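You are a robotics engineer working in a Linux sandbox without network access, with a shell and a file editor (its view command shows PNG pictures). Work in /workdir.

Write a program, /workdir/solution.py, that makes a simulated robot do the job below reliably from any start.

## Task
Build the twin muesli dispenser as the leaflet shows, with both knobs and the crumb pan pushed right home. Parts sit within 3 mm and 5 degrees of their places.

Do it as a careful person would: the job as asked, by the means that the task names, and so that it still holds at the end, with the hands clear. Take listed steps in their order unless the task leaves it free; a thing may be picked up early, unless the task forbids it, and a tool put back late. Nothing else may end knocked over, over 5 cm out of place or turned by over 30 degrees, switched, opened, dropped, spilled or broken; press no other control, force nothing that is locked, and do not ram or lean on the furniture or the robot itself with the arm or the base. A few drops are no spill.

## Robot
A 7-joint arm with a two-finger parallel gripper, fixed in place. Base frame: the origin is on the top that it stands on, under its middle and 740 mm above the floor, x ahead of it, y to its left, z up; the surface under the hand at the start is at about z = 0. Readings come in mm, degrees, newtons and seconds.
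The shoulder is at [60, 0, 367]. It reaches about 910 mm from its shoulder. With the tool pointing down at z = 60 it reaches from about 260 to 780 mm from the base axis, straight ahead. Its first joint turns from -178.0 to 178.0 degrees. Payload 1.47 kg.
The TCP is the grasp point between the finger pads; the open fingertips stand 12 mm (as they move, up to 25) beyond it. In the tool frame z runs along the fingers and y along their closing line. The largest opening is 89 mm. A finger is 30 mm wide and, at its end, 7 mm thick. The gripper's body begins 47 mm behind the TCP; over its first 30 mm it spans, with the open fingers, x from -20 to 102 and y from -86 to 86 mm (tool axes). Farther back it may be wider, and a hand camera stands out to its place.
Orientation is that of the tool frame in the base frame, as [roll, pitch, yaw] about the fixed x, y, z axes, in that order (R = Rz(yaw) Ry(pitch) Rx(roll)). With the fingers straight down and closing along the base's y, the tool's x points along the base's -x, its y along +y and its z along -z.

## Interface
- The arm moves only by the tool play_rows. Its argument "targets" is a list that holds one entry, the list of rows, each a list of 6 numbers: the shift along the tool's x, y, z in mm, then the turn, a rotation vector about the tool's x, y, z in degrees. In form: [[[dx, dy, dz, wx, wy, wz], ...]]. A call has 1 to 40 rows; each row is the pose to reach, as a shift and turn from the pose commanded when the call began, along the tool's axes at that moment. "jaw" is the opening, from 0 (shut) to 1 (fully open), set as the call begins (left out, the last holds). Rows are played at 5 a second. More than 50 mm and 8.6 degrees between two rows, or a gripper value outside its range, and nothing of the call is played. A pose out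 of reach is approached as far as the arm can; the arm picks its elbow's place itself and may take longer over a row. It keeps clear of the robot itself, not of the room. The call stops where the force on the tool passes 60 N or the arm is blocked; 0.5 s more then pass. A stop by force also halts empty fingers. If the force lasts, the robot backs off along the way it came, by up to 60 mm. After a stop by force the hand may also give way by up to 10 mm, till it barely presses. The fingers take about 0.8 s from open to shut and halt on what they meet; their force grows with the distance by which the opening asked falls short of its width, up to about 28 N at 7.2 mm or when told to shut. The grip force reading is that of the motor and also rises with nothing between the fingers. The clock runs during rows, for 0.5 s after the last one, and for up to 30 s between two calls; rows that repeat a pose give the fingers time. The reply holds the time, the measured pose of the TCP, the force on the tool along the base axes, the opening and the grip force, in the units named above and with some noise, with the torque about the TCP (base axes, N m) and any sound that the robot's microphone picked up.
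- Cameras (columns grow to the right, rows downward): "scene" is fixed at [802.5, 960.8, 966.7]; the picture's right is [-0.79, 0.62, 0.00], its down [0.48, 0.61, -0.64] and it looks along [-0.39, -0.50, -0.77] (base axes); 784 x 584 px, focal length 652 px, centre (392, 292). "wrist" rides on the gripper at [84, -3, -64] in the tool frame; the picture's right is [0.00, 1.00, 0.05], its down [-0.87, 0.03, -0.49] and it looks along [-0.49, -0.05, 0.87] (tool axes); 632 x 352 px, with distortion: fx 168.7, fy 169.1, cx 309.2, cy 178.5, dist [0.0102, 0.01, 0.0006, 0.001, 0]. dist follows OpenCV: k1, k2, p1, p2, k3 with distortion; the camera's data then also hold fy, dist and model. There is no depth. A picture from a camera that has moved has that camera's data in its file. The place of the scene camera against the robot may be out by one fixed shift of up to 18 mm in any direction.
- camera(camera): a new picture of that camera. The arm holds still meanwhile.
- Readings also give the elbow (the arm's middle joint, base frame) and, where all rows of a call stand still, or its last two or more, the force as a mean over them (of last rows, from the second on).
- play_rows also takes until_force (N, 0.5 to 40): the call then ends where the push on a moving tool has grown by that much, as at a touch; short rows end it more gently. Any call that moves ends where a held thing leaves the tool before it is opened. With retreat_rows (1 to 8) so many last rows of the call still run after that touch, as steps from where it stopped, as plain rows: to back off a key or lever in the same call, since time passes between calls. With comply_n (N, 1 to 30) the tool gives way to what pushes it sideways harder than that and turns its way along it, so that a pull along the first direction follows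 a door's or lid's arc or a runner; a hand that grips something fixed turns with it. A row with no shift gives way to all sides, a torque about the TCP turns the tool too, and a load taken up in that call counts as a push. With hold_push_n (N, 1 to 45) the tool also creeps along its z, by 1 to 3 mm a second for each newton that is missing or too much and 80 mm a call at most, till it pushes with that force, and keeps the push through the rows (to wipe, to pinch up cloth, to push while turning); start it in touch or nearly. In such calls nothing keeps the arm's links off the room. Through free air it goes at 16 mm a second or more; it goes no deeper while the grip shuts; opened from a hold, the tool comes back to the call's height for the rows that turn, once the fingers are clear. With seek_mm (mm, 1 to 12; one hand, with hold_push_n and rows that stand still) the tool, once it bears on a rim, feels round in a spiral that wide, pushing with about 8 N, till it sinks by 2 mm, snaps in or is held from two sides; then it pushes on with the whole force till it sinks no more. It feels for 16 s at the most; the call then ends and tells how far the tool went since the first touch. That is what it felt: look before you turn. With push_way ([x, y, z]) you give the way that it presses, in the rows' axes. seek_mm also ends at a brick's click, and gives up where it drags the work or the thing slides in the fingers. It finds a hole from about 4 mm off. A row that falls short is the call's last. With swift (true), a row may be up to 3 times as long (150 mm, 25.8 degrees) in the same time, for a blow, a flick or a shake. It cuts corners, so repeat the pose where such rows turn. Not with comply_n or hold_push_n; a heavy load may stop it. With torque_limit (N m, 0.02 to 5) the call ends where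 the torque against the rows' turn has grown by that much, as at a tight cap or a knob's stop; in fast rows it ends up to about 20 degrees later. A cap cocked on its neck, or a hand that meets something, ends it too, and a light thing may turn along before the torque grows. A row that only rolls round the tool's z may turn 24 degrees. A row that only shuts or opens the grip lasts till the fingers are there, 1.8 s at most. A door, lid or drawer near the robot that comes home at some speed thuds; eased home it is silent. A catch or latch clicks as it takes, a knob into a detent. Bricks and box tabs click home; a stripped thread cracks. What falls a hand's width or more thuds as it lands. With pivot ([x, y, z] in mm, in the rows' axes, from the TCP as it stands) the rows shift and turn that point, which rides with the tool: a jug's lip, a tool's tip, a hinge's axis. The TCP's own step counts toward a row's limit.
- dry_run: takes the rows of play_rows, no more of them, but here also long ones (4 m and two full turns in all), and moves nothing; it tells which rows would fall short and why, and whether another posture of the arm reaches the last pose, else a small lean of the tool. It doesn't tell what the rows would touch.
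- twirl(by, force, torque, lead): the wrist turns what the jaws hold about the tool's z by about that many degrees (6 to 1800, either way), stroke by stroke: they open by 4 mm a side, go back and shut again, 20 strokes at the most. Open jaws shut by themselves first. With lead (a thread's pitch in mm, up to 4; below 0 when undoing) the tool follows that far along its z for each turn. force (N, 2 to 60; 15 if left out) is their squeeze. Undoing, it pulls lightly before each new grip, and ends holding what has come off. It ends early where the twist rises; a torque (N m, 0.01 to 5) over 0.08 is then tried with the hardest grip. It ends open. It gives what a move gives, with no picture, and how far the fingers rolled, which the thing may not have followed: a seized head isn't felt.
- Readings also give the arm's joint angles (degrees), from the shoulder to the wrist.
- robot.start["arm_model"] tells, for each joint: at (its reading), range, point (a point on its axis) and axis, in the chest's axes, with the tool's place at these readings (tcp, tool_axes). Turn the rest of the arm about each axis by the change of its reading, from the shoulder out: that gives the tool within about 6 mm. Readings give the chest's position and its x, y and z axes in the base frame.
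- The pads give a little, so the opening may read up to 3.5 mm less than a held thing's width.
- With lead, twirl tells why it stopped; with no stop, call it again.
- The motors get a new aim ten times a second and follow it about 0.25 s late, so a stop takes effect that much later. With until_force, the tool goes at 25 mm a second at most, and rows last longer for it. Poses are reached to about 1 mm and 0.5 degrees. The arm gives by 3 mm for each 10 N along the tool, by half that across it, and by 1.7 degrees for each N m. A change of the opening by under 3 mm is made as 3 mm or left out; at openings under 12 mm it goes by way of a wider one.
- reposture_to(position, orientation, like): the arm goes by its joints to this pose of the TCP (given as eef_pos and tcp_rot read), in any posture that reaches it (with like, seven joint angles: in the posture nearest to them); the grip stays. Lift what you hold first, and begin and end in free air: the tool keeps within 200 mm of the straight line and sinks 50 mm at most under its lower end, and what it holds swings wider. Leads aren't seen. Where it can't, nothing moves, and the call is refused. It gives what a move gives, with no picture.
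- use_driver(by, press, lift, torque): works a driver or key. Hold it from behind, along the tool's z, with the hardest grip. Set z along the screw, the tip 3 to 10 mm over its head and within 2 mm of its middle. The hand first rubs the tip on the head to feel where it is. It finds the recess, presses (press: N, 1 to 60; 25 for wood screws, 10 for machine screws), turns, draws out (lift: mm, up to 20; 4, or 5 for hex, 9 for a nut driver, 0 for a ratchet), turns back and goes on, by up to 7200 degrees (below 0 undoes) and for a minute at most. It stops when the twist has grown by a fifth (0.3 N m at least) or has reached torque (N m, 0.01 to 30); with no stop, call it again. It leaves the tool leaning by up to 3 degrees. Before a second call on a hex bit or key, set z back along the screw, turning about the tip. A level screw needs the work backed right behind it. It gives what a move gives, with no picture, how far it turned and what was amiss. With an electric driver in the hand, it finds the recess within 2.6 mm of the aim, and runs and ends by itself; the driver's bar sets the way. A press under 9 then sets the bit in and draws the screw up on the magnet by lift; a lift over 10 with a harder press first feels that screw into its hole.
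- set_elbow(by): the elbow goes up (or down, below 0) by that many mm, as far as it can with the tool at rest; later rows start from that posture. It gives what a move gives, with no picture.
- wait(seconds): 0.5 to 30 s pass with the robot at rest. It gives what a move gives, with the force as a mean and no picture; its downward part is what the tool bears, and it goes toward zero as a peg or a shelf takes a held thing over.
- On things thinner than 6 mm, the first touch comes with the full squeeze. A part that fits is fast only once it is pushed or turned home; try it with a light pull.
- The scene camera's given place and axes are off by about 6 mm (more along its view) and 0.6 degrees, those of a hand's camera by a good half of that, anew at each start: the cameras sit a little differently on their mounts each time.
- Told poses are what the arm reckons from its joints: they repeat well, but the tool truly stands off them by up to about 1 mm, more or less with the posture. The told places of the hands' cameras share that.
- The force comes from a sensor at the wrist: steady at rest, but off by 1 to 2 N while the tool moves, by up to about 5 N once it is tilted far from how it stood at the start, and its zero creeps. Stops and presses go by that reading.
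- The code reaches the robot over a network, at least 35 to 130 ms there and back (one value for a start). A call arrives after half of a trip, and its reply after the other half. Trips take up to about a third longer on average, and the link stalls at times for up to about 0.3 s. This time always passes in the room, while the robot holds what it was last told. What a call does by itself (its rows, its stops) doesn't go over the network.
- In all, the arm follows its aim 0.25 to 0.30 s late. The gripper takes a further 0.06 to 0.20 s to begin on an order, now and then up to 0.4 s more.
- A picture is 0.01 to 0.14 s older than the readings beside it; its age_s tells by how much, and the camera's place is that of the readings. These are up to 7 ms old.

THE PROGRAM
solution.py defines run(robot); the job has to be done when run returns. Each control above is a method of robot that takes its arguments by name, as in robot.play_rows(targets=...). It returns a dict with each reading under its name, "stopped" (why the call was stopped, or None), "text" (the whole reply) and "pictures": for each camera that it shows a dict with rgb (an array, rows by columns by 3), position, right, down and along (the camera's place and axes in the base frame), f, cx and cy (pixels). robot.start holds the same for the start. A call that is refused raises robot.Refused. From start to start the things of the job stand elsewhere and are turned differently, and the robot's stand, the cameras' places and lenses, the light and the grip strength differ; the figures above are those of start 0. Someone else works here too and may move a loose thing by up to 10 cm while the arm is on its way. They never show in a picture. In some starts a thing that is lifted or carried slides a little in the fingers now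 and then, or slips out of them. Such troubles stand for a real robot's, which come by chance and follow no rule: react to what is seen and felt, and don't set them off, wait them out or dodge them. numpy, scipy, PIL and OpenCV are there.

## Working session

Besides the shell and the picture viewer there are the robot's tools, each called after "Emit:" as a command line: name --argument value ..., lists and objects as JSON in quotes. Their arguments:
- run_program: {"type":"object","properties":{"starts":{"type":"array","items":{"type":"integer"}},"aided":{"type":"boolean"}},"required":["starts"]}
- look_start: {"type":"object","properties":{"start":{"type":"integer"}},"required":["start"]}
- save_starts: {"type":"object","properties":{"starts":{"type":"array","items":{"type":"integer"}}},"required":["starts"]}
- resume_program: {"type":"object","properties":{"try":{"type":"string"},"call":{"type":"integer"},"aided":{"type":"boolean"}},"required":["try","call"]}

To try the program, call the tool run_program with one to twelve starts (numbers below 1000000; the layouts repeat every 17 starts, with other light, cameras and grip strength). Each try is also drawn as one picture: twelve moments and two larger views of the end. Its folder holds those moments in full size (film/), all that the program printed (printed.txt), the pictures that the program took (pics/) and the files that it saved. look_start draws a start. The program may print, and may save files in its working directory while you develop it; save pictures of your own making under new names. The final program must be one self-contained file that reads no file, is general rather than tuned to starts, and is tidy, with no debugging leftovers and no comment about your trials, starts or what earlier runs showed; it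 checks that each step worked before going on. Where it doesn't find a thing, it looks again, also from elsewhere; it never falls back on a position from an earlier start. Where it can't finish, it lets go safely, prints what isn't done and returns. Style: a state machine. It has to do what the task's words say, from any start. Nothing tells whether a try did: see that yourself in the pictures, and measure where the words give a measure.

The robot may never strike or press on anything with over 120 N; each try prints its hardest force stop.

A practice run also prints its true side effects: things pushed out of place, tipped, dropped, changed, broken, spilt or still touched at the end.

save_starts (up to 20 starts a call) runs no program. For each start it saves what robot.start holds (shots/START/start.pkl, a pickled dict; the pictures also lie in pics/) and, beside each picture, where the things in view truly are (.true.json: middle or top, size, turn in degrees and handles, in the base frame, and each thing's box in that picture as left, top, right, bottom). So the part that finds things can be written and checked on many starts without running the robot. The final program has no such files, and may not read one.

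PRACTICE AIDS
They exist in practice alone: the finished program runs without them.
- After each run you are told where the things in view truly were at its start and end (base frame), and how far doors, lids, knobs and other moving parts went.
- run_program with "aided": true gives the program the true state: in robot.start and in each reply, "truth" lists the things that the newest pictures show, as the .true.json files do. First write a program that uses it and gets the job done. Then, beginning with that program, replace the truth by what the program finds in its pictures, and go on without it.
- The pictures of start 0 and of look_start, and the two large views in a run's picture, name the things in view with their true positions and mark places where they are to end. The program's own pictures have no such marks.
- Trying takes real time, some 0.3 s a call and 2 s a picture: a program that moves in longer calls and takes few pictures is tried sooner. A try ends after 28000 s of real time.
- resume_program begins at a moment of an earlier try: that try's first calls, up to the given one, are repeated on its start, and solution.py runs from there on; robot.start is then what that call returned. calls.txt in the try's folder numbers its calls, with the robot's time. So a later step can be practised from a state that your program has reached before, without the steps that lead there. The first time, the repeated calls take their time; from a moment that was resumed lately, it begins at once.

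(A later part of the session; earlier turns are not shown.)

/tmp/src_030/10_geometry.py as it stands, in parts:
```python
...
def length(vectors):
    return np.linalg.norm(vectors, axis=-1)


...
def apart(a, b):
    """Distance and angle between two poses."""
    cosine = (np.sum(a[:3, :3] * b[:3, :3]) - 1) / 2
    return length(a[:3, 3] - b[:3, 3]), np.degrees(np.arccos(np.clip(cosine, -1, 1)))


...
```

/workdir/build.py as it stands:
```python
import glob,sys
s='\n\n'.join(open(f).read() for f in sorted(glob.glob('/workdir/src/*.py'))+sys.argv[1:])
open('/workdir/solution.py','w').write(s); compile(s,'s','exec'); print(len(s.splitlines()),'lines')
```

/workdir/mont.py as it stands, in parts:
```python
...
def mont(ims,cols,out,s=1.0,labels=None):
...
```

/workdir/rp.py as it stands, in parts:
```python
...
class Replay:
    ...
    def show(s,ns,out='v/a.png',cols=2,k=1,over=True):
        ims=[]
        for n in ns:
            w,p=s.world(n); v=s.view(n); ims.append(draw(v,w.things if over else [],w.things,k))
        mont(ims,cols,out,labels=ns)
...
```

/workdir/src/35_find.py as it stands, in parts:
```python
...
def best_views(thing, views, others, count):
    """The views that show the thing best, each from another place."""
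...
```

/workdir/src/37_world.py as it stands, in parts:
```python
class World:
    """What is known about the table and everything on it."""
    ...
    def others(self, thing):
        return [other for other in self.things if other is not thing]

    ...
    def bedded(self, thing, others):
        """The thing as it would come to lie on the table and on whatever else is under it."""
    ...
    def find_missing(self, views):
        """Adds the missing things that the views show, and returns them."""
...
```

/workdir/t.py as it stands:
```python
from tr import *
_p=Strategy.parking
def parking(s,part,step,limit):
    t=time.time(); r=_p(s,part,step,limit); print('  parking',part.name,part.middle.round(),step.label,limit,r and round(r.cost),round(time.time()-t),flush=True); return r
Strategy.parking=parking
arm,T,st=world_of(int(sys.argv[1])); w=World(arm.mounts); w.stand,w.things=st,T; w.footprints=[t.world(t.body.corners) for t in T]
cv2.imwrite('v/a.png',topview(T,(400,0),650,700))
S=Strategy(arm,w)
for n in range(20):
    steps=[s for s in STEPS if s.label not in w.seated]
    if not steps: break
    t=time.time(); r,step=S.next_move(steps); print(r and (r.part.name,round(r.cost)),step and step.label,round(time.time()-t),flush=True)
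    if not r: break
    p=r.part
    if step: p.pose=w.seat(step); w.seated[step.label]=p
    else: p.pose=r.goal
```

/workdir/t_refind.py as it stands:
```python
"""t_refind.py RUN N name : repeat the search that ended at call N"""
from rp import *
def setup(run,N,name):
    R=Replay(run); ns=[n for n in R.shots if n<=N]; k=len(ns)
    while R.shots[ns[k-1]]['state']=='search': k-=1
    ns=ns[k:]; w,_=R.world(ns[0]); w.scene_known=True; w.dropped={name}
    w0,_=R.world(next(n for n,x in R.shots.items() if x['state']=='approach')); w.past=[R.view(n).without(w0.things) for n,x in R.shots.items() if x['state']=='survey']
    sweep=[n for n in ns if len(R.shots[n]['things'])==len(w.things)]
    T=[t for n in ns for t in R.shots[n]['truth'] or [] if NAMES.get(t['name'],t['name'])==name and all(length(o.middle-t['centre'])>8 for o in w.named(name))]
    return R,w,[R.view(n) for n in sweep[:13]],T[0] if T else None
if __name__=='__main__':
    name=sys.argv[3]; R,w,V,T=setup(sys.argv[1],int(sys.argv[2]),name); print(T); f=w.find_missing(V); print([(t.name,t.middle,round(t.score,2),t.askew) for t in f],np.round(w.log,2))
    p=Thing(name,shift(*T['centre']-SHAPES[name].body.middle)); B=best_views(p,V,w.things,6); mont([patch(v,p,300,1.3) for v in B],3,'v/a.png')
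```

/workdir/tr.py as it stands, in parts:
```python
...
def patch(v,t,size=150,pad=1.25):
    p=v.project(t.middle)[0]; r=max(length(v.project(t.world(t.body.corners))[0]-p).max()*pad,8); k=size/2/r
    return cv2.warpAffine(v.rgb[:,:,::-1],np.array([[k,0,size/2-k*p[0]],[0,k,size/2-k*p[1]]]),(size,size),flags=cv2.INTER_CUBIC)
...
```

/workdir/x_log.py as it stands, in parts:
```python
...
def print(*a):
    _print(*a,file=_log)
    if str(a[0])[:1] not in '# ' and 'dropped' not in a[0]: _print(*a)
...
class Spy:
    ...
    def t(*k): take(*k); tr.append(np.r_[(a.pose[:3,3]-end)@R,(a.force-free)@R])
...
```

```bash
cd /workdir; export OMP_NUM_THREADS=1 OPENBLAS_NUM_THREADS=1; cat > /tmp/d.py <<'E'
from t_refind import *
run,N,name=sys.argv[1],int(sys.argv[2]),sys.argv[3]
R,w,V,T=setup(run,N,name); print(T)
sup=World.supported
def s2(s,t,o):
    r=sup(s,t,o)
    if length(t.middle-T['centre'])<12:
        b=s.bedded(t,o)
        print('flat %.0fmm sc %.2f foot %.1f | bed foot %.1f askew %d ang %.1f'%(length(t.middle-T['centre']),t.score,t.foot-s.table,b.foot-s.table,b.askew,apart(b.pose,t.pose)[1]),[(round(length(x.middle-T['centre'])),round(x.score,2),round(apart(x.pose,t.pose)[1])) for x in r])
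    return r
World.supported=s2
f=w.find_missing(V); print([(t.name,round(length(t.middle-T['centre'])),round(t.score,2),t.askew) for t in f],np.round(w.log,2))
E
PYTHONPATH=. python3 /tmp/d.py 034_start57 383 chute > /tmp/o1 2>&1 & PYTHONPATH=. python3 /tmp/d.py 031_start41 617 knob > /tmp/o2 2>&1; wait; cat /tmp/o1 /tmp/o2 | cut -c1-330
```

```text
Traceback (most recent call last):
  File "/tmp/d.py", line 1, in <module>
    from t_refind import *
  File "/workdir/t_refind.py", line 2, in <module>
    from rp import *
  File "/workdir/rp.py", line 1, in <module>
    from tr import *
  File "/workdir/tr.py", line 1, in <module>
    from dev import *
  File "/workdir/dev.py", line 2, in <module>
    import numpy as np, cv2
ModuleNotFoundError: No module named 'cv2'
Traceback (most recent call last):
  File "/tmp/d.py", line 1, in <module>
    from t_refind import *
  File "/workdir/t_refind.py", line 2, in <module>
    from rp import *
  File "/workdir/rp.py", line 1, in <module>
    from tr import *
  File "/workdir/tr.py", line 1, in <module>
    from dev import *
  File "/workdir/dev.py", line 2, in <module>
    import numpy as np, cv2
ModuleNotFoundError: No module named 'cv2'
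```

```bash
cd /workdir; echo $PYTHONPATH; export OMP_NUM_THREADS=1 OPENBLAS_NUM_THREADS=1; cp /tmp/d.py t_sup.py
python3 t_sup.py 034_start57 383 chute > /tmp/o1 2>&1 & python3 t_sup.py 031_start41 617 knob > /tmp/o2 2>&1; wait; cat /tmp/o1 /tmp/o2 | cut -c1-330
```

```text
{'name': 'chute', 'centre': [293.0, 11.0, 36.0], 'size': [60.0, 49.0, 101.0], 'yaw': 84.0, 'tilt': 87, 'foot_top_z': [-3.0, 75.0]}
flat 6mm sc 0.37 foot 9.0 | bed foot 1.9 askew 1 ang 20.1 [(5, np.float64(0.35), 2), (5, np.float64(0.2), 19)]
flat 7mm sc 0.18 foot 8.7 | bed foot 8.7 askew 1 ang 3.8 [(8, np.float64(0.16), 3), (7, np.float64(0.14), 5)]
flat 11mm sc 0.23 foot 9.0 | bed foot 9.9 askew 1 ang 13.4 [(11, np.float64(0.2), 2), (11, np.float64(0.19), 13)]
flat 10mm sc 0.37 foot 0.1 | bed foot 1.2 askew 1 ang 16.9 [(7, np.float64(0.34), 4), (3, np.float64(0.28), 15)]
flat 11mm sc 0.23 foot -0.0 | bed foot 0.8 askew 1 ang 13.0 [(9, np.float64(0.2), 4), (7, np.float64(0.16), 12)]
flat 4mm sc 0.33 foot 8.8 | bed foot 1.2 askew 1 ang 16.9 [(4, np.float64(0.32), 3), (4, np.float64(0.27), 15)]
flat 4mm sc 0.24 foot 8.9 | bed foot 1.7 askew 1 ang 20.3 [(2, np.float64(0.23), 2), (4, np.float64(0.16), 18)]
[('chute', 25, np.float64(0.42), np.True_)] [0.42 0.11 0.03]
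{'name': 'portion knob', 'centre': [401.0, -133.0, 18.0], 'size': [31.0, 31.0, 69.0], 'yaw': 58.0, 'tilt': 90, 'foot_top_z': [3.0, 33.0]}
flat 2mm sc 0.56 foot 5.6 | bed foot 6.1 askew 1 ang 5.6 [(3, np.float64(0.5), 3), (2, np.float64(0.5), 8)]
flat 5mm sc 0.11 foot 5.7 | bed foot 6.1 askew 1 ang 5.6 [(7, np.float64(0.11), 6), (6, np.float64(0.11), 8)]
flat 6mm sc 0.10 foot 5.8 | bed foot 9.1 askew 1 ang 40.4 [(6, np.float64(0.08), 1), (9, np.float64(0.06), 38)]
[('knob', 2, np.float64(0.51), np.True_)] [0.51 0.21 0.21]
```

```bash
cd /workdir; export OMP_NUM_THREADS=1 OPENBLAS_NUM_THREADS=1; cat src/20_parts.py; cat src/35_find.py
```

```text
# --------------------------------------------------------------------------
# The things on the table, at nominal size
# --------------------------------------------------------------------------

# A way to hold a part.  `frame` is the place between the pads (y: the closing
# line, z: along the fingers), about whose y the tool may lean.  `bites` are
# the lengths by which the fingertips may pass that place, the best first.  A
# `shallow` grip takes the edges of a flat thing with the pads' foremost corners.
Grip = namedtuple("Grip", "frame width bites cost shallow", defaults=[False])

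SAME, HALF_TURN, DOWN = np.eye(4), turn(z=180), turn(x=180)


class Shape:
    """One kind of thing.

    `twins` are the turns that leave it looking the same, `rests` the ways in
    which it can lie (the usual one first), and `hue` names its colour.  Other things
    can lie on its `ledges`, each given by its middle, half its width and half its depth.
    What tips over easily is given a wider `berth` by the hand.
    """

    def __init__(self, solids, spacing, twins=(SAME,), rests=(SAME,), grips=(), hue=None,
                 clear=False, ledges=(), berth=0):
        self.body = Body(solids)
        self.twins, self.grips, self.hue, self.clear, self.ledges = twins, grips, hue, clear, ledges
        self.rests = [shift(z=-carry(rest, self.body.corners)[:, 2].min())
                      @ shift(*-carry(rest, self.body.middle)[:2]) @ rest for rest in rests]
        self.outline = Outline(self.body, spacing)
        self.skin = self.body.skin(max(4.0, 1.4 * spacing))
        self.bounds = self.skin + berth * np.sign(self.skin - self.body.middle)
        cloud = np.random.default_rng(0).uniform(self.skin.min(0), self.skin.max(0), (600, 3))
        self.core = cloud[self.body.distance(cloud) < 0][:60]


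def stand_shape():
    solids = [box(-160, 160, -85, 85, 0, 8.5), box(-160, 160, 61, 71.5, 8.5, 111.6),
              box(-160, 160, -35, -7, 111.6, 125), box(-160, 160, 27, 71.5, 111.6, 125),
              box(-48, 48, -7, 27, 111.6, 125)]
    for side in (-1, 1):
        solids += [box(side * 88, side * 160, -7, 27, 111.6, 125),
                   box(side * 106.7, side * 112.7, -85, 58, 8.5, 16.5)]
        solids += [wall + (side * 128.2, -24, 0)
                   for wall in walls((28.7, 5.6, 125), (28.7, 5.6, 137), 3)]
    return Shape(solids, 4, ledges=[((0, 18, 125), 160, 53), ((0, 0, 8.5), 160, 85)])


def pan_shape():
    rim = loft(oblong(104, 54, 4.5), oblong(100, 50, 4.5), oblong(105, 55, 14), oblong(102.5, 52.5, 14))
    solids = [box(-104, 104, -54, 54, 0, 4.5), box(-25, 25, -54.5, -50.5, 2, 36.3)]
    solids += [rim[rim[:, axis] * side > 0] for axis in (0, 1) for side in (-1, 1)]
    return Shape(solids, 2.5, grips=[Grip(shift(0, -52.5, 27) @ DOWN, 4, (10, 4), 0)])


def tag_shape(hue):
    solids = [loft(oblong(24, 1.2, 0), oblong(25, 2, 2), oblong(25, 2, 45))]
    grips = [Grip(shift(x, 0, 38) @ DOWN, 4, (15, 8, 3), abs(x)) for x in (0, -12, 12, -24, 24)]
    grips += [Grip(shift(z=35) @ turn(z=90) @ DOWN, 50, (10,), 30)]
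    grips += [Grip(shift(0, 4, z) @ turn(x=90) @ turn(z=90), 50, (4,), 40 + abs(z - 34), True) for z in (34, 40, 22, 8)]
    grips += [Grip(shift(x, 4, 22.5) @ turn(x=90), 45, (4,), 60 + abs(x), True) for x in (0, -18, 18)]
    return Shape(solids, 1.5, (SAME, HALF_TURN), (SAME, turn(x=90)), grips, hue, berth=2.5)


def chute_shape():
    solids = [loft(oblong(17.4, 14.4, 0), oblong(19.4, 16.4, 3), oblong(19.4, 16.4, 24)),
              box(-28, 28, -23, 23, 24, 27)]
    for side in (-1, 1):
        solids += [box(side * 25, side * 28, -23, 23, 24, 94), box(-28, 28, side * 20, side * 23, 24, 45.5)]
        solids += [box(end * 8.6, end * 28, side * 20, side * 23, 45.5, 94) for end in (-1, 1)]
    grips = [Grip(shift(z=76) @ turn(z=90) @ DOWN, 56, (16, 6, -4), 0), Grip(shift(z=76) @ DOWN, 46, (16, 6, -4), 3)]
    grips += [Grip(shift(26.5, 0, 86) @ turn(z=90) @ DOWN, 3, (10, 4), 20),
              Grip(shift(0, 21.5, 86) @ DOWN, 3, (10, 4), 20)]
    return Shape(solids, 2, (SAME, HALF_TURN), (SAME, turn(x=90), turn(y=90), DOWN), grips, "red")


def wheel_shape():
    """Its axle lies along y."""
    solids = [carry(turn(x=90), loft(circle(8, -28), circle(8, 28)))]
    solids += [carry(turn(y=angle), box(-22.5, 22.5, -18.5, 18.5, -1.5, 1.5)) for angle in (0, 60, 120)]
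    twins = [turn(y=angle) @ end for angle in range(0, 360, 60) for end in (SAME, HALF_TURN)]
    grips = [Grip(DOWN, 56, (11, 8), 0), Grip(turn(x=90), 40.5, (11,), 15), Grip(turn(z=90) @ DOWN, 45, (11,), 20)]
    return Shape(solids, 2, twins, (SAME, turn(x=90)), grips, "blue")


def knob_shape():
    """Its shaft points along y, from the outer face of its head."""
    shaft = carry(turn(z=30), loft(circle(4.6, 24, 6), circle(4.6, 67, 6), circle(2.7, 72, 6)))
    solids = [loft(circle(9, 0), circle(9, 0.8)), loft(circle(15.5, 0.8), circle(15.5, 24)), shaft]
    grips = [Grip(shift(y=y) @ turn(y=roll) @ turn(z=90) @ DOWN, 31.5, (9, 5), cost + abs(roll) / 10)
             for roll in (0, -15, 15, 30) for y, cost in ((1, 0), (12, 10))]
    return Shape([carry(turn(x=-90), solid) for solid in solids], 1.5,
                 [turn(y=angle) for angle in range(0, 360, 60)], (SAME, turn(x=90)), grips, "dark")


def hopper_shape():
    solids = [box(-24.4, 24.4, -19.4, 19.4, 0, 17), loft(oblong(24.4, 19.4, 17), oblong(55, 42.5, 48.5))]
    solids += walls((55, 42.5, 48.5), (55, 42.5, 149), 3)
    grips = [Grip(shift(x, 41, 134) @ DOWN, 3, (15, 6), abs(x) / 3) for x in (0, -20, 20)]
    grips += [Grip(shift(53.5, y, 134) @ turn(z=90) @ DOWN, 3, (15, 6), 4 + abs(y) / 3) for y in (0, -12, 12)]
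    grips += [Grip(shift(z=-4) @ turn(z=angle), width, (11, 6), 20) for angle, width in ((0, 38.8), (90, 48.8))]
    return Shape(solids, 2.5, (SAME, HALF_TURN), (SAME, turn(x=90), turn(y=90)), grips, clear=True)


def lid_shape():
    solids = [loft(oblong(49.3, 36.8, 0), oblong(51.3, 38.8, 2), oblong(51.3, 38.8, 8)),
              box(-57, 57, -44.5, 44.5, 8, 11),
              loft(circle(6, 11), circle(6, 22)), loft(circle(11, 22), circle(11, 33))]
    grips = [Grip(shift(z=27.5) @ turn(z=angle) @ DOWN, 22, (11, 5), 0) for angle in range(0, 180, 15)]
    return Shape(solids, 2, (SAME, HALF_TURN), grips=grips, ledges=[((0, 0, 11), 57, 44)])


def rest_shape():
    solids = [box(-56.5, 56.5, -40, 40, 0, 6), box(-53.2, -25.2, 19.2, 28.4, 6, 17),
              box(-53.2, -44.2, 19.2, 28.4, 17, 23), box(-34.2, -25.2, 19.2, 28.4, 17, 23)]
    solids += [wall + (25.7, -20.3, 0) for wall in walls((28.6, 5.6, 6), (28.6, 5.6, 18), 3)]
    return Shape(solids, 3, hue="wood", ledges=[((0, 0, 6), 60, 44)])


def holder_shape():
    solids = [box(-50, 50, -40, 40, 0, 5.5)] + walls((35.5, 30.8, 5.5), (35.5, 30.8, 23), 10.3)
    return Shape(solids, 3, (SAME, HALF_TURN), (SAME, DOWN), hue="wood")


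def leaflet_shape():
    board = loft(oblong(221.5, 1.5, 0) + (0, -100, 0), oblong(221.5, 1.5, 280) + (0, 50, 0))
    return Shape([box(-221.5, 221.5, -101.5, 101.5, 0, 3), board], 8)


SHAPES = {
    "stand": stand_shape(), "pan": pan_shape(),
    "muesli tag": tag_shape("green"), "granola tag": tag_shape("orange"),
    "chute": chute_shape(), "wheel": wheel_shape(), "knob": knob_shape(),
    "hopper": hopper_shape(), "lid": lid_shape(), "rest": rest_shape(), "holder": holder_shape(),
    "leaflet": leaflet_shape(),
}

# The leaflet's steps.  Each part has its `seat` on the stand (x: to the right as
# seen from the front, y: to the back) and goes `into` another.  Where the hand has
# no room at the seat, it sets the part down `short` of it, to the front.  The
# `legs` lead from there out into the open; the part comes in along them.
Step = namedtuple("Step", "label part seat into legs short", defaults=[0])
SIDES = (("left", -68), ("right", 68))
STEPS = [
    Step("crumb pan", "pan", shift(0, 5, 10), "stand", [(0, 0, 21), (0, -60, 0)], 55),
    Step("muesli tag", "muesli tag", shift(-128.2, -24, 125), "stand", [(0, 0, 26)]),
    Step("granola tag", "granola tag", shift(128.2, -24, 125), "stand", [(0, 0, 26)]),
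    *[Step(f"{side} chute", "chute", shift(x, 10, 101), "stand", [(0, 0, 38)]) for side, x in SIDES],
    *[Step(f"{side} wheel", "wheel", shift(x, 10, 154.5), f"{side} chute", [(0, 0, 76)]) for side, x in SIDES],
    *[Step(f"{side} knob", "knob", shift(x, -40.5, 154.5), f"{side} wheel", [(0, -57, 0)]) for side, x in SIDES],
    *[Step(f"{side} hopper", "hopper", shift(x, 10, 181), f"{side} chute", [(0, 0, 28)]) for side, x in SIDES],
    *[Step(f"{side} lid", "lid", shift(x, 10, 322), f"{side} hopper", [(0, 0, 22)]) for side, x in SIDES],
]
# The parts that are pushed home, and the point on each that takes the push.
PUSH_POINTS = {"pan": (0, -54.5, 20), "knob": (0, 0, 0)}


class Thing:
    """A shape at a place and a size."""

    def __init__(self, name, pose, size=1.0, body=None, askew=False):
        self.name, self.pose, self.size = name, pose, size
        self.shape = SHAPES.get(name)
        self.body = body or self.shape.body
        self.askew = askew  # whether it leans on something, rather than lying in one of its ways
        self.views, self.score = [], 0  # the best pictures of it at this place, and how well they show it

    def at(self, pose):
        return Thing(self.name, pose, self.size, self.body, self.askew)

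    def world(self, points):
        return carry(self.pose, np.asarray(points, float) * self.size)

    def local(self, points):
        return carry(inverse(self.pose), points) / self.size

    def frame(self, nominal):
        """Where a pose that is given on the nominal shape lies."""
        return self.pose @ shift(*nominal[:3, 3] * (self.size - 1)) @ nominal

    @property
    def middle(self):
        return self.world(self.body.middle)

    @property
    def foot(self):
        return self.world(self.body.corners)[:, 2].min()

    def hides(self, points, eye):
        """Which of the points it hides from the eye."""
        rays, middle = unit(points - eye), self.middle - eye
        near = length(middle - (rays @ middle)[:, None] * rays) < self.body.radius * self.size
        index = np.flatnonzero(near)
        for first in range(0, len(index), 4000):
            batch = index[first:first + 4000]
            near[batch] = self.body.hides(self.local(points[batch]), self.local(eye))
        return near
# --------------------------------------------------------------------------
# Finding things
# --------------------------------------------------------------------------

def nudge(values):
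    return shift(*values[:3]) @ turn(*values[3:6])


def thinned(items, count):
    return items[np.linspace(0, len(items) - 1, min(count, len(items))).astype(int)]


def grid(frame, half_x, half_y, step):
    """Points that cover a rectangle around the origin of a frame."""
    x, y = np.meshgrid(np.arange(-half_x, half_x + 1, step), np.arange(-half_y, half_y + 1, step))
    return carry(frame, np.column_stack([x.ravel(), y.ravel(), np.zeros(x.size)]))


def best_views(thing, views, others, count):
    """The views that show the thing best, each from another place."""
    points, chosen = thing.world(thinned(thing.shape.skin, 30)), []
    others = [other for other in others if other is not thing]
    worth = [view.sees(points, others).mean() ** 2 * view.detail(thing.middle) for view in views]
    for k in np.argsort(worth)[::-1]:
        if worth[k] > 0.05 and all(length(views[k].eye - view.eye) > 10 for view in chosen):
            chosen.append(views[k])
    return chosen[:count]


def refit(thing, views, others, spreads, reaches, axes=SAME):
    """Fits a thing's pose.  `spreads` are along and about `axes`, then for its size."""
    pose, size, pivot = thing.pose, thing.size, shift(*thing.middle - axes[:3, 3]) @ axes

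    def apply(values):
        thing.pose = pivot @ nudge(values) @ inverse(pivot) @ pose
        thing.size = size + values[6:].sum()

    fit_edges([(thing, view) for view in views], others, apply, spreads, reaches)


def match(thing, views, others, by_colour=True):
    """How well the pictures bear a thing out, from 0 to 1.  Its silhouette counts most."""
    edges, weights, colours = [[0]], [[8]], []
    for view in views:
        index, pixels, normals = view.edge_points(thing, others)
        if len(index):
            points = thing.shape.outline.points[index]
            edges.append(view.edge_strength(pixels, normals))
            inner = thing.body.hides(points, 2 * points - thing.local(view.eye))
            weights.append(np.where(inner, 0.35, 1) * (1 - 0.75 * view.glare(pixels)))
        if thing.shape.hue and by_colour:
            points = thing.world(thing.shape.core)
            points = points[view.sees(points, [other for other in others if other is not thing])]
            hues = sample(view.hue(thing.shape.hue), view.project(points)[0]) / 255
            colours.append(hues.sum() / (len(points) + 5))
    # Glare washes colours out, so the best views decide.
    colour = ramp(np.mean(sorted(colours)[-3:]), -0.05, 0.28) if colours else 1
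    return np.average(np.concatenate(edges), weights=np.concatenate(weights)) * colour


def lettering(tag, views, others):
    """How much paler a tag is along its writing than along the same strip of its lower half."""
    contrasts, weights = [0], [0.05]
    for view in views:
        facing = unit(tag.local(view.eye) - tag.body.middle)[1]
        strips = tag.world([(x, 2 * np.sign(facing), z) for z in (29.5, 15.5) for x in range(-16, 17, 2)])
        if view.sees(strips, others).all():
            upper, lower = np.log(sample(view.tone, view.project(strips)[0]).min(1)).reshape(2, -1)
            contrasts.append(np.percentile(upper - lower, 30))
            weights.append((facing * view.detail(tag.middle)) ** 2)
    return np.average(contrasts, weights=weights)


def rough_match(thing, turns, spots, view):
    """A quick measure of fit in one view, for the thing in each turn at each spot."""
    outline, matrix = thing.shape.outline, view.matrix
    eyes = ((view.eye - spots - turns[:, None, :3, 3]) @ turns[:, :3, :3]).reshape(-1, 3) / thing.size
    cameras = np.repeat((matrix @ turns)[:, None], len(spots), 1).astype(np.float32)
    cameras[..., 3] += spots @ matrix[:, :3].T
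    cameras = cameras.reshape(-1, 3, 4)
    aspects, scores = np.rint(unit(eyes) * 2.4) @ (49, 7, 1), np.zeros(len(eyes))
    for aspect in np.unique(aspects):
        alike = np.flatnonzero(aspects == aspect)
        eye = eyes[alike].mean(0)
        index = np.flatnonzero(outline.showing(eye))
        if not thing.shape.clear:
            index = index[~thing.body.hides(outline.points[index], eye)]
        index = thinned(index, 56) if len(index) else [0]
        points = np.vstack([outline.points[index].T * thing.size, np.ones(len(index))]).astype(np.float32)
        ways = outline.ways[index].T.astype(np.float32)
        for batch in np.array_split(alike, len(alike) // 1000 + 1):
            rows = cameras[batch].swapaxes(0, 1)
            (u, v, depth), (du, dv, deeper) = rows @ points, rows[..., :3] @ ways
            u, v = (u, v) / np.maximum(depth, 1)
            scores[batch] = view.near_lines.take(view.cells(u, v, du - u * deeper, dv - v * deeper)).mean(1)
    return scores.reshape(len(turns), len(spots)) / 127


def guesses(thing, turns, spots, views, others, count):
    """The likeliest poses of a thing among these turns and spots, as things."""
    turns = np.array(turns)
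    middles = spots + thing.at(turns[0]).middle
    worth = np.array([view.sees(middles, others) * view.detail(middles) for view in views])
    used = (worth > 0) & (worth >= np.sort(worth, 0)[-4:][0])
    colour = np.ones(len(spots))
    if thing.shape.hue:
        colours = [(seen > 0) * view.hue_near(thing.shape.hue, middles)
                   for view, seen in zip(views, worth)]
        colour = np.sort(colours, 0)[-4:].mean(0)
        used &= colour > 0.2
    scores = np.zeros((len(turns), len(spots)))
    for view, use in zip(views, used):
        for batch in np.array_split(np.flatnonzero(use), len(turns) * use.sum() // 200000 + 1):
            scores[:, batch] += rough_match(thing, turns, spots[batch], view)
    scores *= ramp(colour, -0.3, 0.4) / (used.sum(0) + 0.5)
    found = []
    while len(found) < count and scores.max(initial=0) > 0.05:
        way, spot = np.unravel_index(scores.argmax(), scores.shape)
        found.append(thing.at(shift(*spots[spot]) @ turns[way]))
        scores[np.ix_([apart(other, turns[way])[1] < 25 for other in turns],
                      length(spots - spots[spot]) < 8 + thing.body.radius / 5)] = 0
    return found


def resting_turns(thing, rest, step):
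    """The thing lying in one way, turned about the upright in steps of so many degrees."""
    rest = thing.at(SAME).frame(rest)
    repeats = any(apart(HALF_TURN @ rest, rest @ twin)[1] < 1 for twin in thing.shape.twins)
    span = 180 if repeats else 360
    count = round(span / step)
    return [turn(z=span * k / count) @ rest for k in range(count)]


def nearest_twin(thing, pose):
    """Of the poses in which the thing looks as it does, the one that is turned most like this one."""
    return min((thing.pose @ twin for twin in thing.shape.twins), key=lambda twin: apart(twin, pose)[1])


def mismatch(thing, pose):
    """Distance and angle by which the thing is off a pose."""
    return length(thing.middle - thing.at(pose).middle), apart(nearest_twin(thing, pose), pose)[1]


def misfit(part, seat):
    """The same for a part in its seat, where wheels and knobs are free to spin."""
    distance, angle = mismatch(part, seat)
    if part.name in ("wheel", "knob"):
        angle = np.degrees(np.arccos(min(1, abs(part.pose[:3, 1] @ seat[:3, 1]))))
    return distance, angle


def overlap(thing, other):
    """How deep one thing reaches into the other's bounds."""
    if length(thing.middle - other.middle) > thing.body.radius * thing.size + other.body.radius * other.size:
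        return 0
    planes = other.body.wrapping
    points = other.local(thing.world(thinned(thing.shape.skin, 300)))
    return -(points @ planes[:, :3].T + planes[:, 3]).max(1).min()
```

```bash
cd /workdir; export OMP_NUM_THREADS=1 OPENBLAS_NUM_THREADS=1; cat >> t_sup.py <<'E'
p=f[0]; B=best_views(p,V,w.others(p),6); mont([patch(v,p,300,1.3) for v in B],3,'v/a.png')
E
python3 t_sup.py 034_start57 383 chute | tail -1
```

```text
[('chute', 25, np.float64(0.42), np.True_)] [0.42 0.11 0.03]
```

View /workdir/v/a.png

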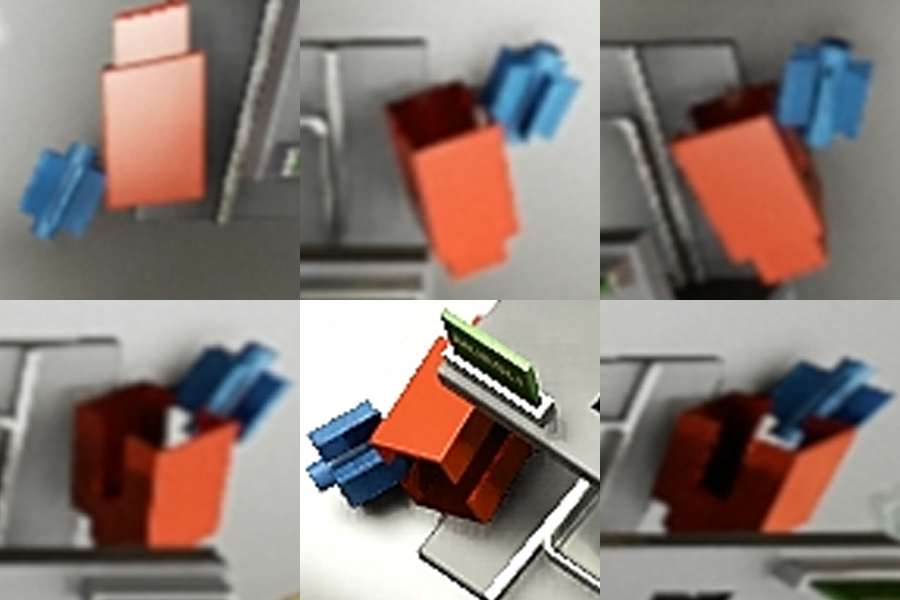

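```bash
cd /workdir; python3 build.py x_log.py; cat lg.sh ends.sh; cp -r src /tmp/src_036
```

```text
2388 lines
# lg.sh RUN from to
awk -v a=$2 -v b=$3 '/^ *#[0-9]/{n=$1; sub("#","",n); n+=0} n>=a && n<=b' runs/*$1/log.txt | sed -E 's/ Fmax [^)]*//g; s/stopped in row 3: it sank.*touch.:/seek/' | grep -vE 'release>|withdraw>|grasp>CARR' | cut -c1-${4:-190}
for f in runs/$1*/log.txt; do echo $(dirname $f | cut -c6-) $(grep -h "^END" $f); done
```

Emit:
run_program --starts '[71,72,76,81]' --aided true

```text
start 71: the program ran to its end; ended at 1119 s after 842 calls; force stops 0; side effects: none; picture: runs/036_start71/film.png
truly, at the start (base frame, mm): crumb pan middle [421.0, 220.0, 8.0], turned -73.0 degrees; muesli tag middle [401.0, 503.0, 19.0], turned -81.0 degrees; chute middle [201.0, -33.0, 37.0], turned 56.0 degrees; paddle wheel middle [324.0, -42.0, 11.0], turned 99.0 degrees; portion knob middle [528.0, -169.0, 12.0], turned -156.0 degrees; hopper middle [321.0, -186.0, 74.0], turned 132.0 degrees; hopper lid middle [498.0, 23.0, 7.0], turned -52.0 degrees; granola tag middle [470.0, -191.0, 19.0], turned 38.0 degrees; chute middle [71.0, 462.0, 37.0], turned -64.0 degrees; paddle wheel middle [367.0, 370.0, 11.0], turned 98.0 degrees; portion knob middle [409.0, 447.0, 12.0], turned 109.0 degrees; hopper middle [86.0, 658.0, 65.0], turned -44.0 degrees; hopper lid middle [319.0, 661.0, 7.0], turned 156.0 degrees; hopper holder middle [181.0, 551.0, 2.0], turned -91.0 degrees; dispenser stand middle [252.0, 207.0, 59.0], turned 102.0 degrees; leaflet middle [-108.0, 496.0, 119.0], turned 101.0 degrees
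truly, at the end (base frame, mm): crumb pan middle [247.0, 205.0, 18.0], turned 102.0 degrees; muesli tag middle [301.0, 87.0, 138.0], turned -78.0 degrees; chute middle [256.0, 139.0, 138.0], turned -78.0 degrees; paddle wheel middle [255.0, 138.0, 145.0], turned 102.0 degrees; portion knob middle [271.0, 142.0, 145.0], turned 102.0 degrees; hopper middle [256.0, 139.0, 246.0], turned 102.0 degrees; hopper lid middle [227.0, 270.0, 330.0], turned -77.0 degrees; granola tag middle [249.0, 337.0, 138.0], turned 102.0 degrees; chute middle [227.0, 271.0, 138.0], turned -78.0 degrees; paddle wheel middle [226.0, 270.0, 145.0], turned 102.0 degrees; portion knob middle [243.0, 273.0, 145.0], turned 102.0 degrees; hopper middle [227.0, 270.0, 246.0], turned -78.0 degrees; hopper lid middle [256.0, 139.0, 330.0], turned 102.0 degrees
GRASP: stopped in row 4: the held thing left the tool; the commanded pose is now the measured one
The dispenser is built.
END mem 823

start 72: the program ran to its end; ended at 1235 s after 828 calls; force stops 0; side effects: none; picture: runs/036_start72/film.png
truly, at the start (base frame, mm): crumb pan middle [451.0, 376.0, 10.0], turned 75.0 degrees; muesli tag middle [495.0, 582.0, 20.0], turned 71.0 degrees; chute middle [119.0, 417.0, 38.0], turned 114.0 degrees; paddle wheel middle [217.0, 175.0, 12.0], turned 90.0 degrees; portion knob middle [443.0, 130.0, 14.0], turned 78.0 degrees; hopper middle [383.0, 29.0, 34.0], turned -82.0 degrees; hopper lid middle [344.0, -135.0, 9.0], turned 50.0 degrees; granola tag middle [477.0, 185.0, 20.0], turned 76.0 degrees; chute middle [279.0, 588.0, 38.0], turned 144.0 degrees; paddle wheel middle [365.0, 577.0, 12.0], turned 77.0 degrees; portion knob middle [468.0, 537.0, 14.0],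 turned 61.0 degrees; hopper middle [184.0, 693.0, 64.0], turned 178.0 degrees; hopper lid middle [490.0, 696.0, 9.0], turned 12.0 degrees; parts rest middle [453.0, 165.0, 4.0], turned 78.0 degrees; hopper holder middle [215.0, 9.0, 4.0], turned 84.0 degrees
truly, at the end (base frame, mm): crumb pan middle [268.0, 383.0, 20.0], turned 85.0 degrees; muesli tag middle [284.0, 260.0, 133.0], turned -95.0 degrees; chute middle [268.0, 447.0, 133.0], turned 85.0 degrees; paddle wheel middle [256.0, 321.0, 140.0], turned -95.0 degrees; portion knob middle [272.0, 319.0, 140.0], turned 85.0 degrees; hopper middle [258.0, 320.0, 235.0], turned 84.0 degrees; hopper lid middle [344.0, -135.0, 9.0], turned 50.0 degrees; granola tag middle [306.0, 502.0, 133.0], turned 85.0 degrees; chute middle [257.0, 320.0, 133.0], turned 85.0 degrees; paddle wheel middle [267.0, 447.0, 140.0], turned 85.0 degrees; portion knob middle [282.0, 446.0, 140.0], turned 85.0 degrees; hopper middle [180.0, 725.0, 34.0], turned 178.0 degrees; hopper lid middle [450.0, 324.0, 9.0], turned 0.0 degrees; leaflet middle [24.0, 800.0, 125.0], turned 85.0 degrees; hopper holder middle [305.0, 806.0, 4.0], turned 101.0 degrees; dispenser stand middle [273.0, 382.0, 58.0], turned 85.0 degrees
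APPROACH: the hopper is not where it was
CHOOSE: there is no way to take the hopper
CHOOSE: there is no way to take the hopper
CHOOSE: there is no way to take the hopper
Not fitted: right hopper, left lid, right lid
END left wheel[2,1.8,0.6;0,0] right wheel[-0.2,2.6,0.6;0,0] mem 828

start 76: the program ran to its end; ended at 1286 s after 1068 calls; force stops 0; side effects: none; picture: runs/036_start76/film.png
truly, at the start (base frame, mm): crumb pan middle [598.0, -23.0, 10.0], turned 40.0 degrees; muesli tag middle [277.0, -396.0, 20.0], turned 11.0 degrees; chute middle [295.0, 153.0, 38.0], turned -62.0 degrees; paddle wheel middle [259.0, -75.0, 12.0], turned 25.0 degrees; portion knob middle [449.0, -245.0, 14.0], turned 79.0 degrees; hopper middle [144.0, -306.0, 65.0], turned -44.0 degrees; hopper lid middle [694.0, 140.0, 8.0], turned -129.0 degrees; granola tag middle [472.0, -189.0, 20.0], turned 78.0 degrees; chute middle [507.0, 397.0, 38.0], turned -161.0 degrees; paddle wheel middle [618.0, 289.0, 12.0], turned 35.0 degrees; portion knob middle [223.0, -397.0, 14.0], turned 12.0 degrees; hopper middle [638.0, 501.0, 34.0], turned -132.0 degrees; hopper lid middle [839.0, 296.0, 8.0], turned 81.0 degrees; dispenser stand middle [449.0, 90.0, 59.0], turned 53.0 degrees; leaflet middle [431.0, 526.0, 117.0], turned 49.0 degrees; hopper holder middle [706.0, 352.0, 3.0], turned 50.0 degrees
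truly, at the end (base frame, mm): crumb pan middle [442.0, 96.0, 20.0], turned 53.0 degrees; muesli tag middle [388.0, -22.0, 137.0], turned 53.0 degrees; chute middle [397.0, 45.0, 138.0], turned -127.0 degrees; paddle wheel middle [397.0, 45.0, 144.0], turned 53.0 degrees; portion knob middle [409.0, 36.0, 144.0], turned 53.0 degrees; hopper middle [144.0, -306.0, 65.0], turned -44.0 degrees; hopper lid middle [694.0, 140.0, 8.0], turned -129.0 degrees; granola tag middle [541.0, 177.0, 137.0], turned 53.0 degrees; chute middle [479.0, 151.0, 138.0], turned -127.0 degrees; paddle wheel middle [478.0, 152.0, 144.0], turned 53.0 degrees; portion knob middle [490.0, 142.0, 144.0], turned 53.0 degrees; hopper middle [638.0, 501.0, 34.0], turned -132.0 degrees; hopper lid middle [587.0, -60.0, 8.0], turned -89.0 degrees; parts rest middle [260.0, -391.0, 3.0], turned 12.0 degrees; hopper holder middle [218.0, -205.0, 3.0], turned 47.0 degrees; pineapple concentrate box middle [-187.0, -452.0, 87.0], turned 49.0 degrees
CARRY: the arm fell short
RECOVER: the arm fell short
CARRY: the arm fell short
RECOVER: the arm fell short
CARRY: the arm fell short
RECOVER: the arm fell short
LOWER: the hopper does not go in
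LOWER: the hopper does not go in
LOWER: the hopper does not go in
LOWER: the hopper does not go in
LOWER: the hopper does not go in
Not fitted: left hopper, right hopper, left lid, right lid
END mem 652

start 81: the program ran to its end; ended at 1046 s after 782 calls; force stops 0; side effects: none; picture: runs/036_start81/film.png
truly, at the start (base frame, mm): 
truly, at the end (base frame, mm): crumb pan middle [379.0, 4.0, 22.0], turned 50.0 degrees; muesli tag middle [317.0, -116.0, 146.0], turned -130.0 degrees; chute middle [331.0, -46.0, 147.0], turned -130.0 degrees; paddle wheel middle [419.0, 63.0, 154.0], turned -130.0 degrees; portion knob middle [432.0, 52.0, 154.0], turned 50.0 degrees; hopper middle [331.0, -46.0, 259.0], turned 50.0 degrees; hopper lid middle [331.0, -47.0, 346.0], turned 50.0 degrees; granola tag middle [489.0, 87.0, 147.0], turned -130.0 degrees; chute middle [421.0, 63.0, 147.0], turned -130.0 degrees; paddle wheel middle [330.0, -45.0, 154.0], turned 50.0 degrees; portion knob middle [343.0, -56.0, 154.0], turned 50.0 degrees; hopper middle [422.0, 63.0, 259.0], turned 50.0 degrees; hopper lid middle [421.0, 64.0, 346.0], turned 50.0 degrees
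APPROACH: the pan is not where it was
APPROACH: the pan is not where it was
APPROACH: the pan is not where it was
The dispenser is built.
END right wheel[-1.3,1.9,0.8;0,0] left lid[-1,-1.1,1.9;0,0] mem 650
```

```bash
cd /workdir; grep -n "==" runs/036_start72/log.txt | cut -c1-120; sh lg.sh 036_start72 640 830 200
```

```text
3:#54 choose>APPR == crumb pan cost 9 w4 lean 0,0 
12:#121 choose>APPR == park lid cost 24 w21 lean 30,30  cpu7
21:#166 choose>APPR == muesli tag cost 9 w4 lean 15,15 
30:#243 choose>APPR == granola tag cost 1 w4 lean 0,0 
40:#309 choose>APPR == right chute cost 2 w53 lean 0,0 
48:#355 choose>APPR == left chute cost 19 w53 lean 0,0 
56:#400 choose>APPR == right wheel cost 3 w53 lean 0,0 
64:#446 choose>APPR == park wheel cost 84 w53 lean 21,15 
73:#484 choose>APPR == left wheel cost 5 w53 lean 0,0 
81:#539 choose>APPR == right knob cost 39 w30 lean 0,0 
89:#589 choose>APPR == left knob cost 41 w30 lean 15,15 
107:#667 choose>APPR == right hopper cost 1 w3 lean 0,0 
111:#682 choose>APPR == left hopper cost 60 w3 lean 60,30 
#647 revisit>STEA  stand[-0.6,-0.5,-0.1|70]
#648 steady>WITH  sway -0.0/[0]
#653 check>CHOO  stand[0,0,0|73] seated[0.8,0.5,0.7,0.6,0.2,-0.7|67]
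#653 choose>REVI  
#661 revisit>STEA  stand[0.5,0,0.1|70]
#662 steady>WITH  sway -0.9/[0]
#667 check>CHOO  stand[0.2,0,0|71] seated[1,0.1,1.2,0,0.2,-0.3|71]
#667 choose>APPR == right hopper cost 1 w3 lean 0,0 
#680 approach>None rest:999mm|69 rest:999mm|59 missing [] hopp[0,0.3,-0.1|52] hopp[-0.2,0.2,-0.2|3] hopp[32,6.6,0.2|54]
APPROACH: the hopper is not where it was
#682 recover>CHOO  
#682 choose>APPR == left hopper cost 60 w3 lean 60,30 
#694 approach>GRAS  hopp[-0.1,0.6,-0.1|39] hopp[0,0.2,-0.1|45] hopp[0.1,0.2,-0.2|42]
#704 carry>LOWE  held[0.4,0.7,-0.1|40] stand[-0.2,0,-0.1|66] held[2.6,4.5,0.8|37] stand[0,-0.1,0.1|66] stand[0.5,-0.1,0|53]
    #717 play_rows seek [0.0, 0.4, -9.9]} F [-0.3, -0.5, -2.2]
#719 lower>RELE  creep(5.7) SEEK(0.1,0.9,-10) creep(-4.5)
#725 check>CHOO  stand[-0.2,0.3,-0.1|67] seated[1,-1.4,0.3,0.1,0.1,-0.1|45]
#725 choose>None   cpu113
CHOOSE: there is no way to take the hopper
#726 recover>SEAR  
#759 search>CHOO wheel:2mm|39 hopper:2mm|45 missing []  cpu133
#759 choose>None   cpu112
CHOOSE: there is no way to take the hopper
#759 recover>SEAR  
#792 search>CHOO wheel:2mm|39 hopper:2mm|45 missing []  cpu134
#792 choose>None   cpu117
CHOOSE: there is no way to take the hopper
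#792 recover>SEAR  
#826 search>CHOO wheel:2mm|39 hopper:2mm|45 missing []  cpu127
#826 choose>FINI   cpu113
Not fitted: right hopper, left lid, right lid
#827 finish>DONE  
END left wheel[2,1.8,0.6;0,0] right wheel[-0.2,2.6,0.6;0,0] mem 828
```

View /workdir/runs/036_start72/film.png

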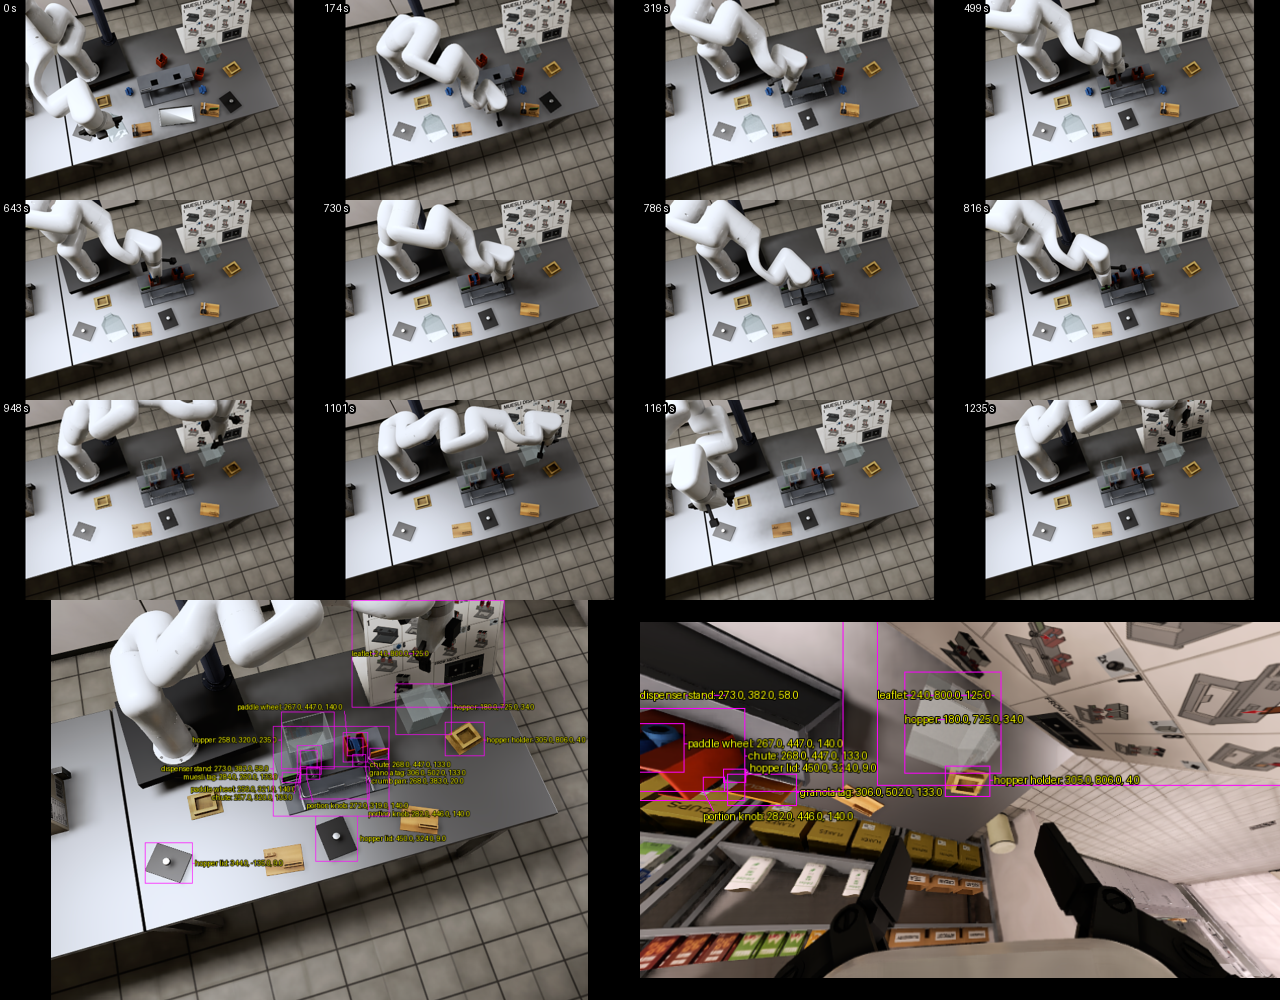

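```bash
cd /workdir; cat rp.py; sed -n '664,684p' runs/036_start72/calls.txt | cut -c1-260; ls runs/036_start72/pics | wc -l
```

```text
from tr import *
class Replay:
    def __init__(s,run):
        s.run=run=glob.glob(f'runs/*{run}')[0] if not run.startswith('runs') else run
        s.L=pickle.load(open(f'{run}/log.pkl','rb')); s.r=Fake(); s.r.start=s.L['start']; s.arm=Arm(s.r); s.shots={x['n']:x for x in s.L['shots']}
    def view(s,n):
        x=s.shots[n]; a=s.arm; a.pose,a.joints,a.gap=x['pose'],x['joints'],x['gap']
        s.r.pic=loadpic(sorted(glob.glob(f"{s.run}/pics/*.png"),key=lambda f:int(os.path.basename(f).split('_')[0]))[2+list(s.shots).index(n)]); return a.look(x['cam'])
    def world(s,n):
        x=s.shots[n]; s.arm.mounts.update(x['mounts']); w=World(s.arm.mounts); w.things=[Thing(*t) for t in x['things']]; w.stand=w.things[0] if w.things else None
        for k,i in x.get('seated',{}).items(): w.seated[k]=w.things[i]
        return w,(w.things[x['part']] if x['part'] is not None else None)
    def truth(s,n,size): return [x for x in (true_thing(t,size) for t in s.shots[n]['truth'] or []) if x]
    def list(s): print(' '.join(f"{n}:{x['state'][:4]}"+('*' if x['cam']=='scene' else '') for n,x in s.shots.items()))
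    def show(s,ns,out='v/a.png',cols=2,k=1,over=True):
        ims=[]
        for n in ns:
            w,p=s.world(n); v=s.view(n); ims.append(draw(v,w.things if over else [],w.things,k))
        mont(ims,cols,out,labels=ns)
if __name__=='__main__':
    R=Replay(sys.argv[1])
    if len(sys.argv)>2: R.show([abs(int(a)) for a in sys.argv[2:]],over=int(sys.argv[2])>0)
    else: R.list()
664 814.8 s camera
665 815.9 s play_rows
666 816.0 s camera
667 816.0 s camera
668 820.6 s reposture_to
669 822.1 s reposture_to
670 824.7 s play_rows
671 824.7 s camera
672 824.8 s camera
673 826.2 s play_rows
674 826.2 s camera
675 829.3 s play_rows
676 830.2 s play_rows
677 831.2 s play_rows
678 832.2 s play_rows
679 834.9 s play_rows
680 835.0 s camera
681 838.3 s play_rows
682 839.6 s play_rows
683 844.0 s reposture_to
684 847.2 s reposture_to
468
```

```bash
cd /workdir; export OMP_NUM_THREADS=1; cat > /tmp/e.py <<'E'
from rp import *
R=Replay('036_start72')
for n in (667,671,672,674,680):
    x=R.shots[n]; print(n,x['cam'],x['pose'][:3,3],x['gap'],[(t['centre'],t['tilt']) for t in x['truth'] if t['name']=='hopper'])
R.show([671,674,680,672])
E
cp /tmp/e.py t.py; python3 t.py
```

```text
667 scene [284.6 259.2 241.5] 24.1 [([383.0, 29.0, 34.0], 90), ([184.0, 693.0, 64.0], 0)]
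671 wrist [184.5 654.1 214.3] 24.1 [([383.0, 29.0, 34.0], 90), ([184.0, 693.0, 64.0], 0)]
672 scene [184.5 654.1 214.3] 24.1 [([383.0, 29.0, 34.0], 90), ([184.0, 693.0, 64.0], 0)]
674 wrist [183.9 653.9 183.7] 24.1 [([383.0, 29.0, 34.0], 90), ([181.0, 738.0, 36.0], 88)]
680 wrist [183.5 653.8 128.3] 24.1 [([383.0, 29.0, 34.0], 90), ([180.0, 725.0, 34.0], 90)]
```

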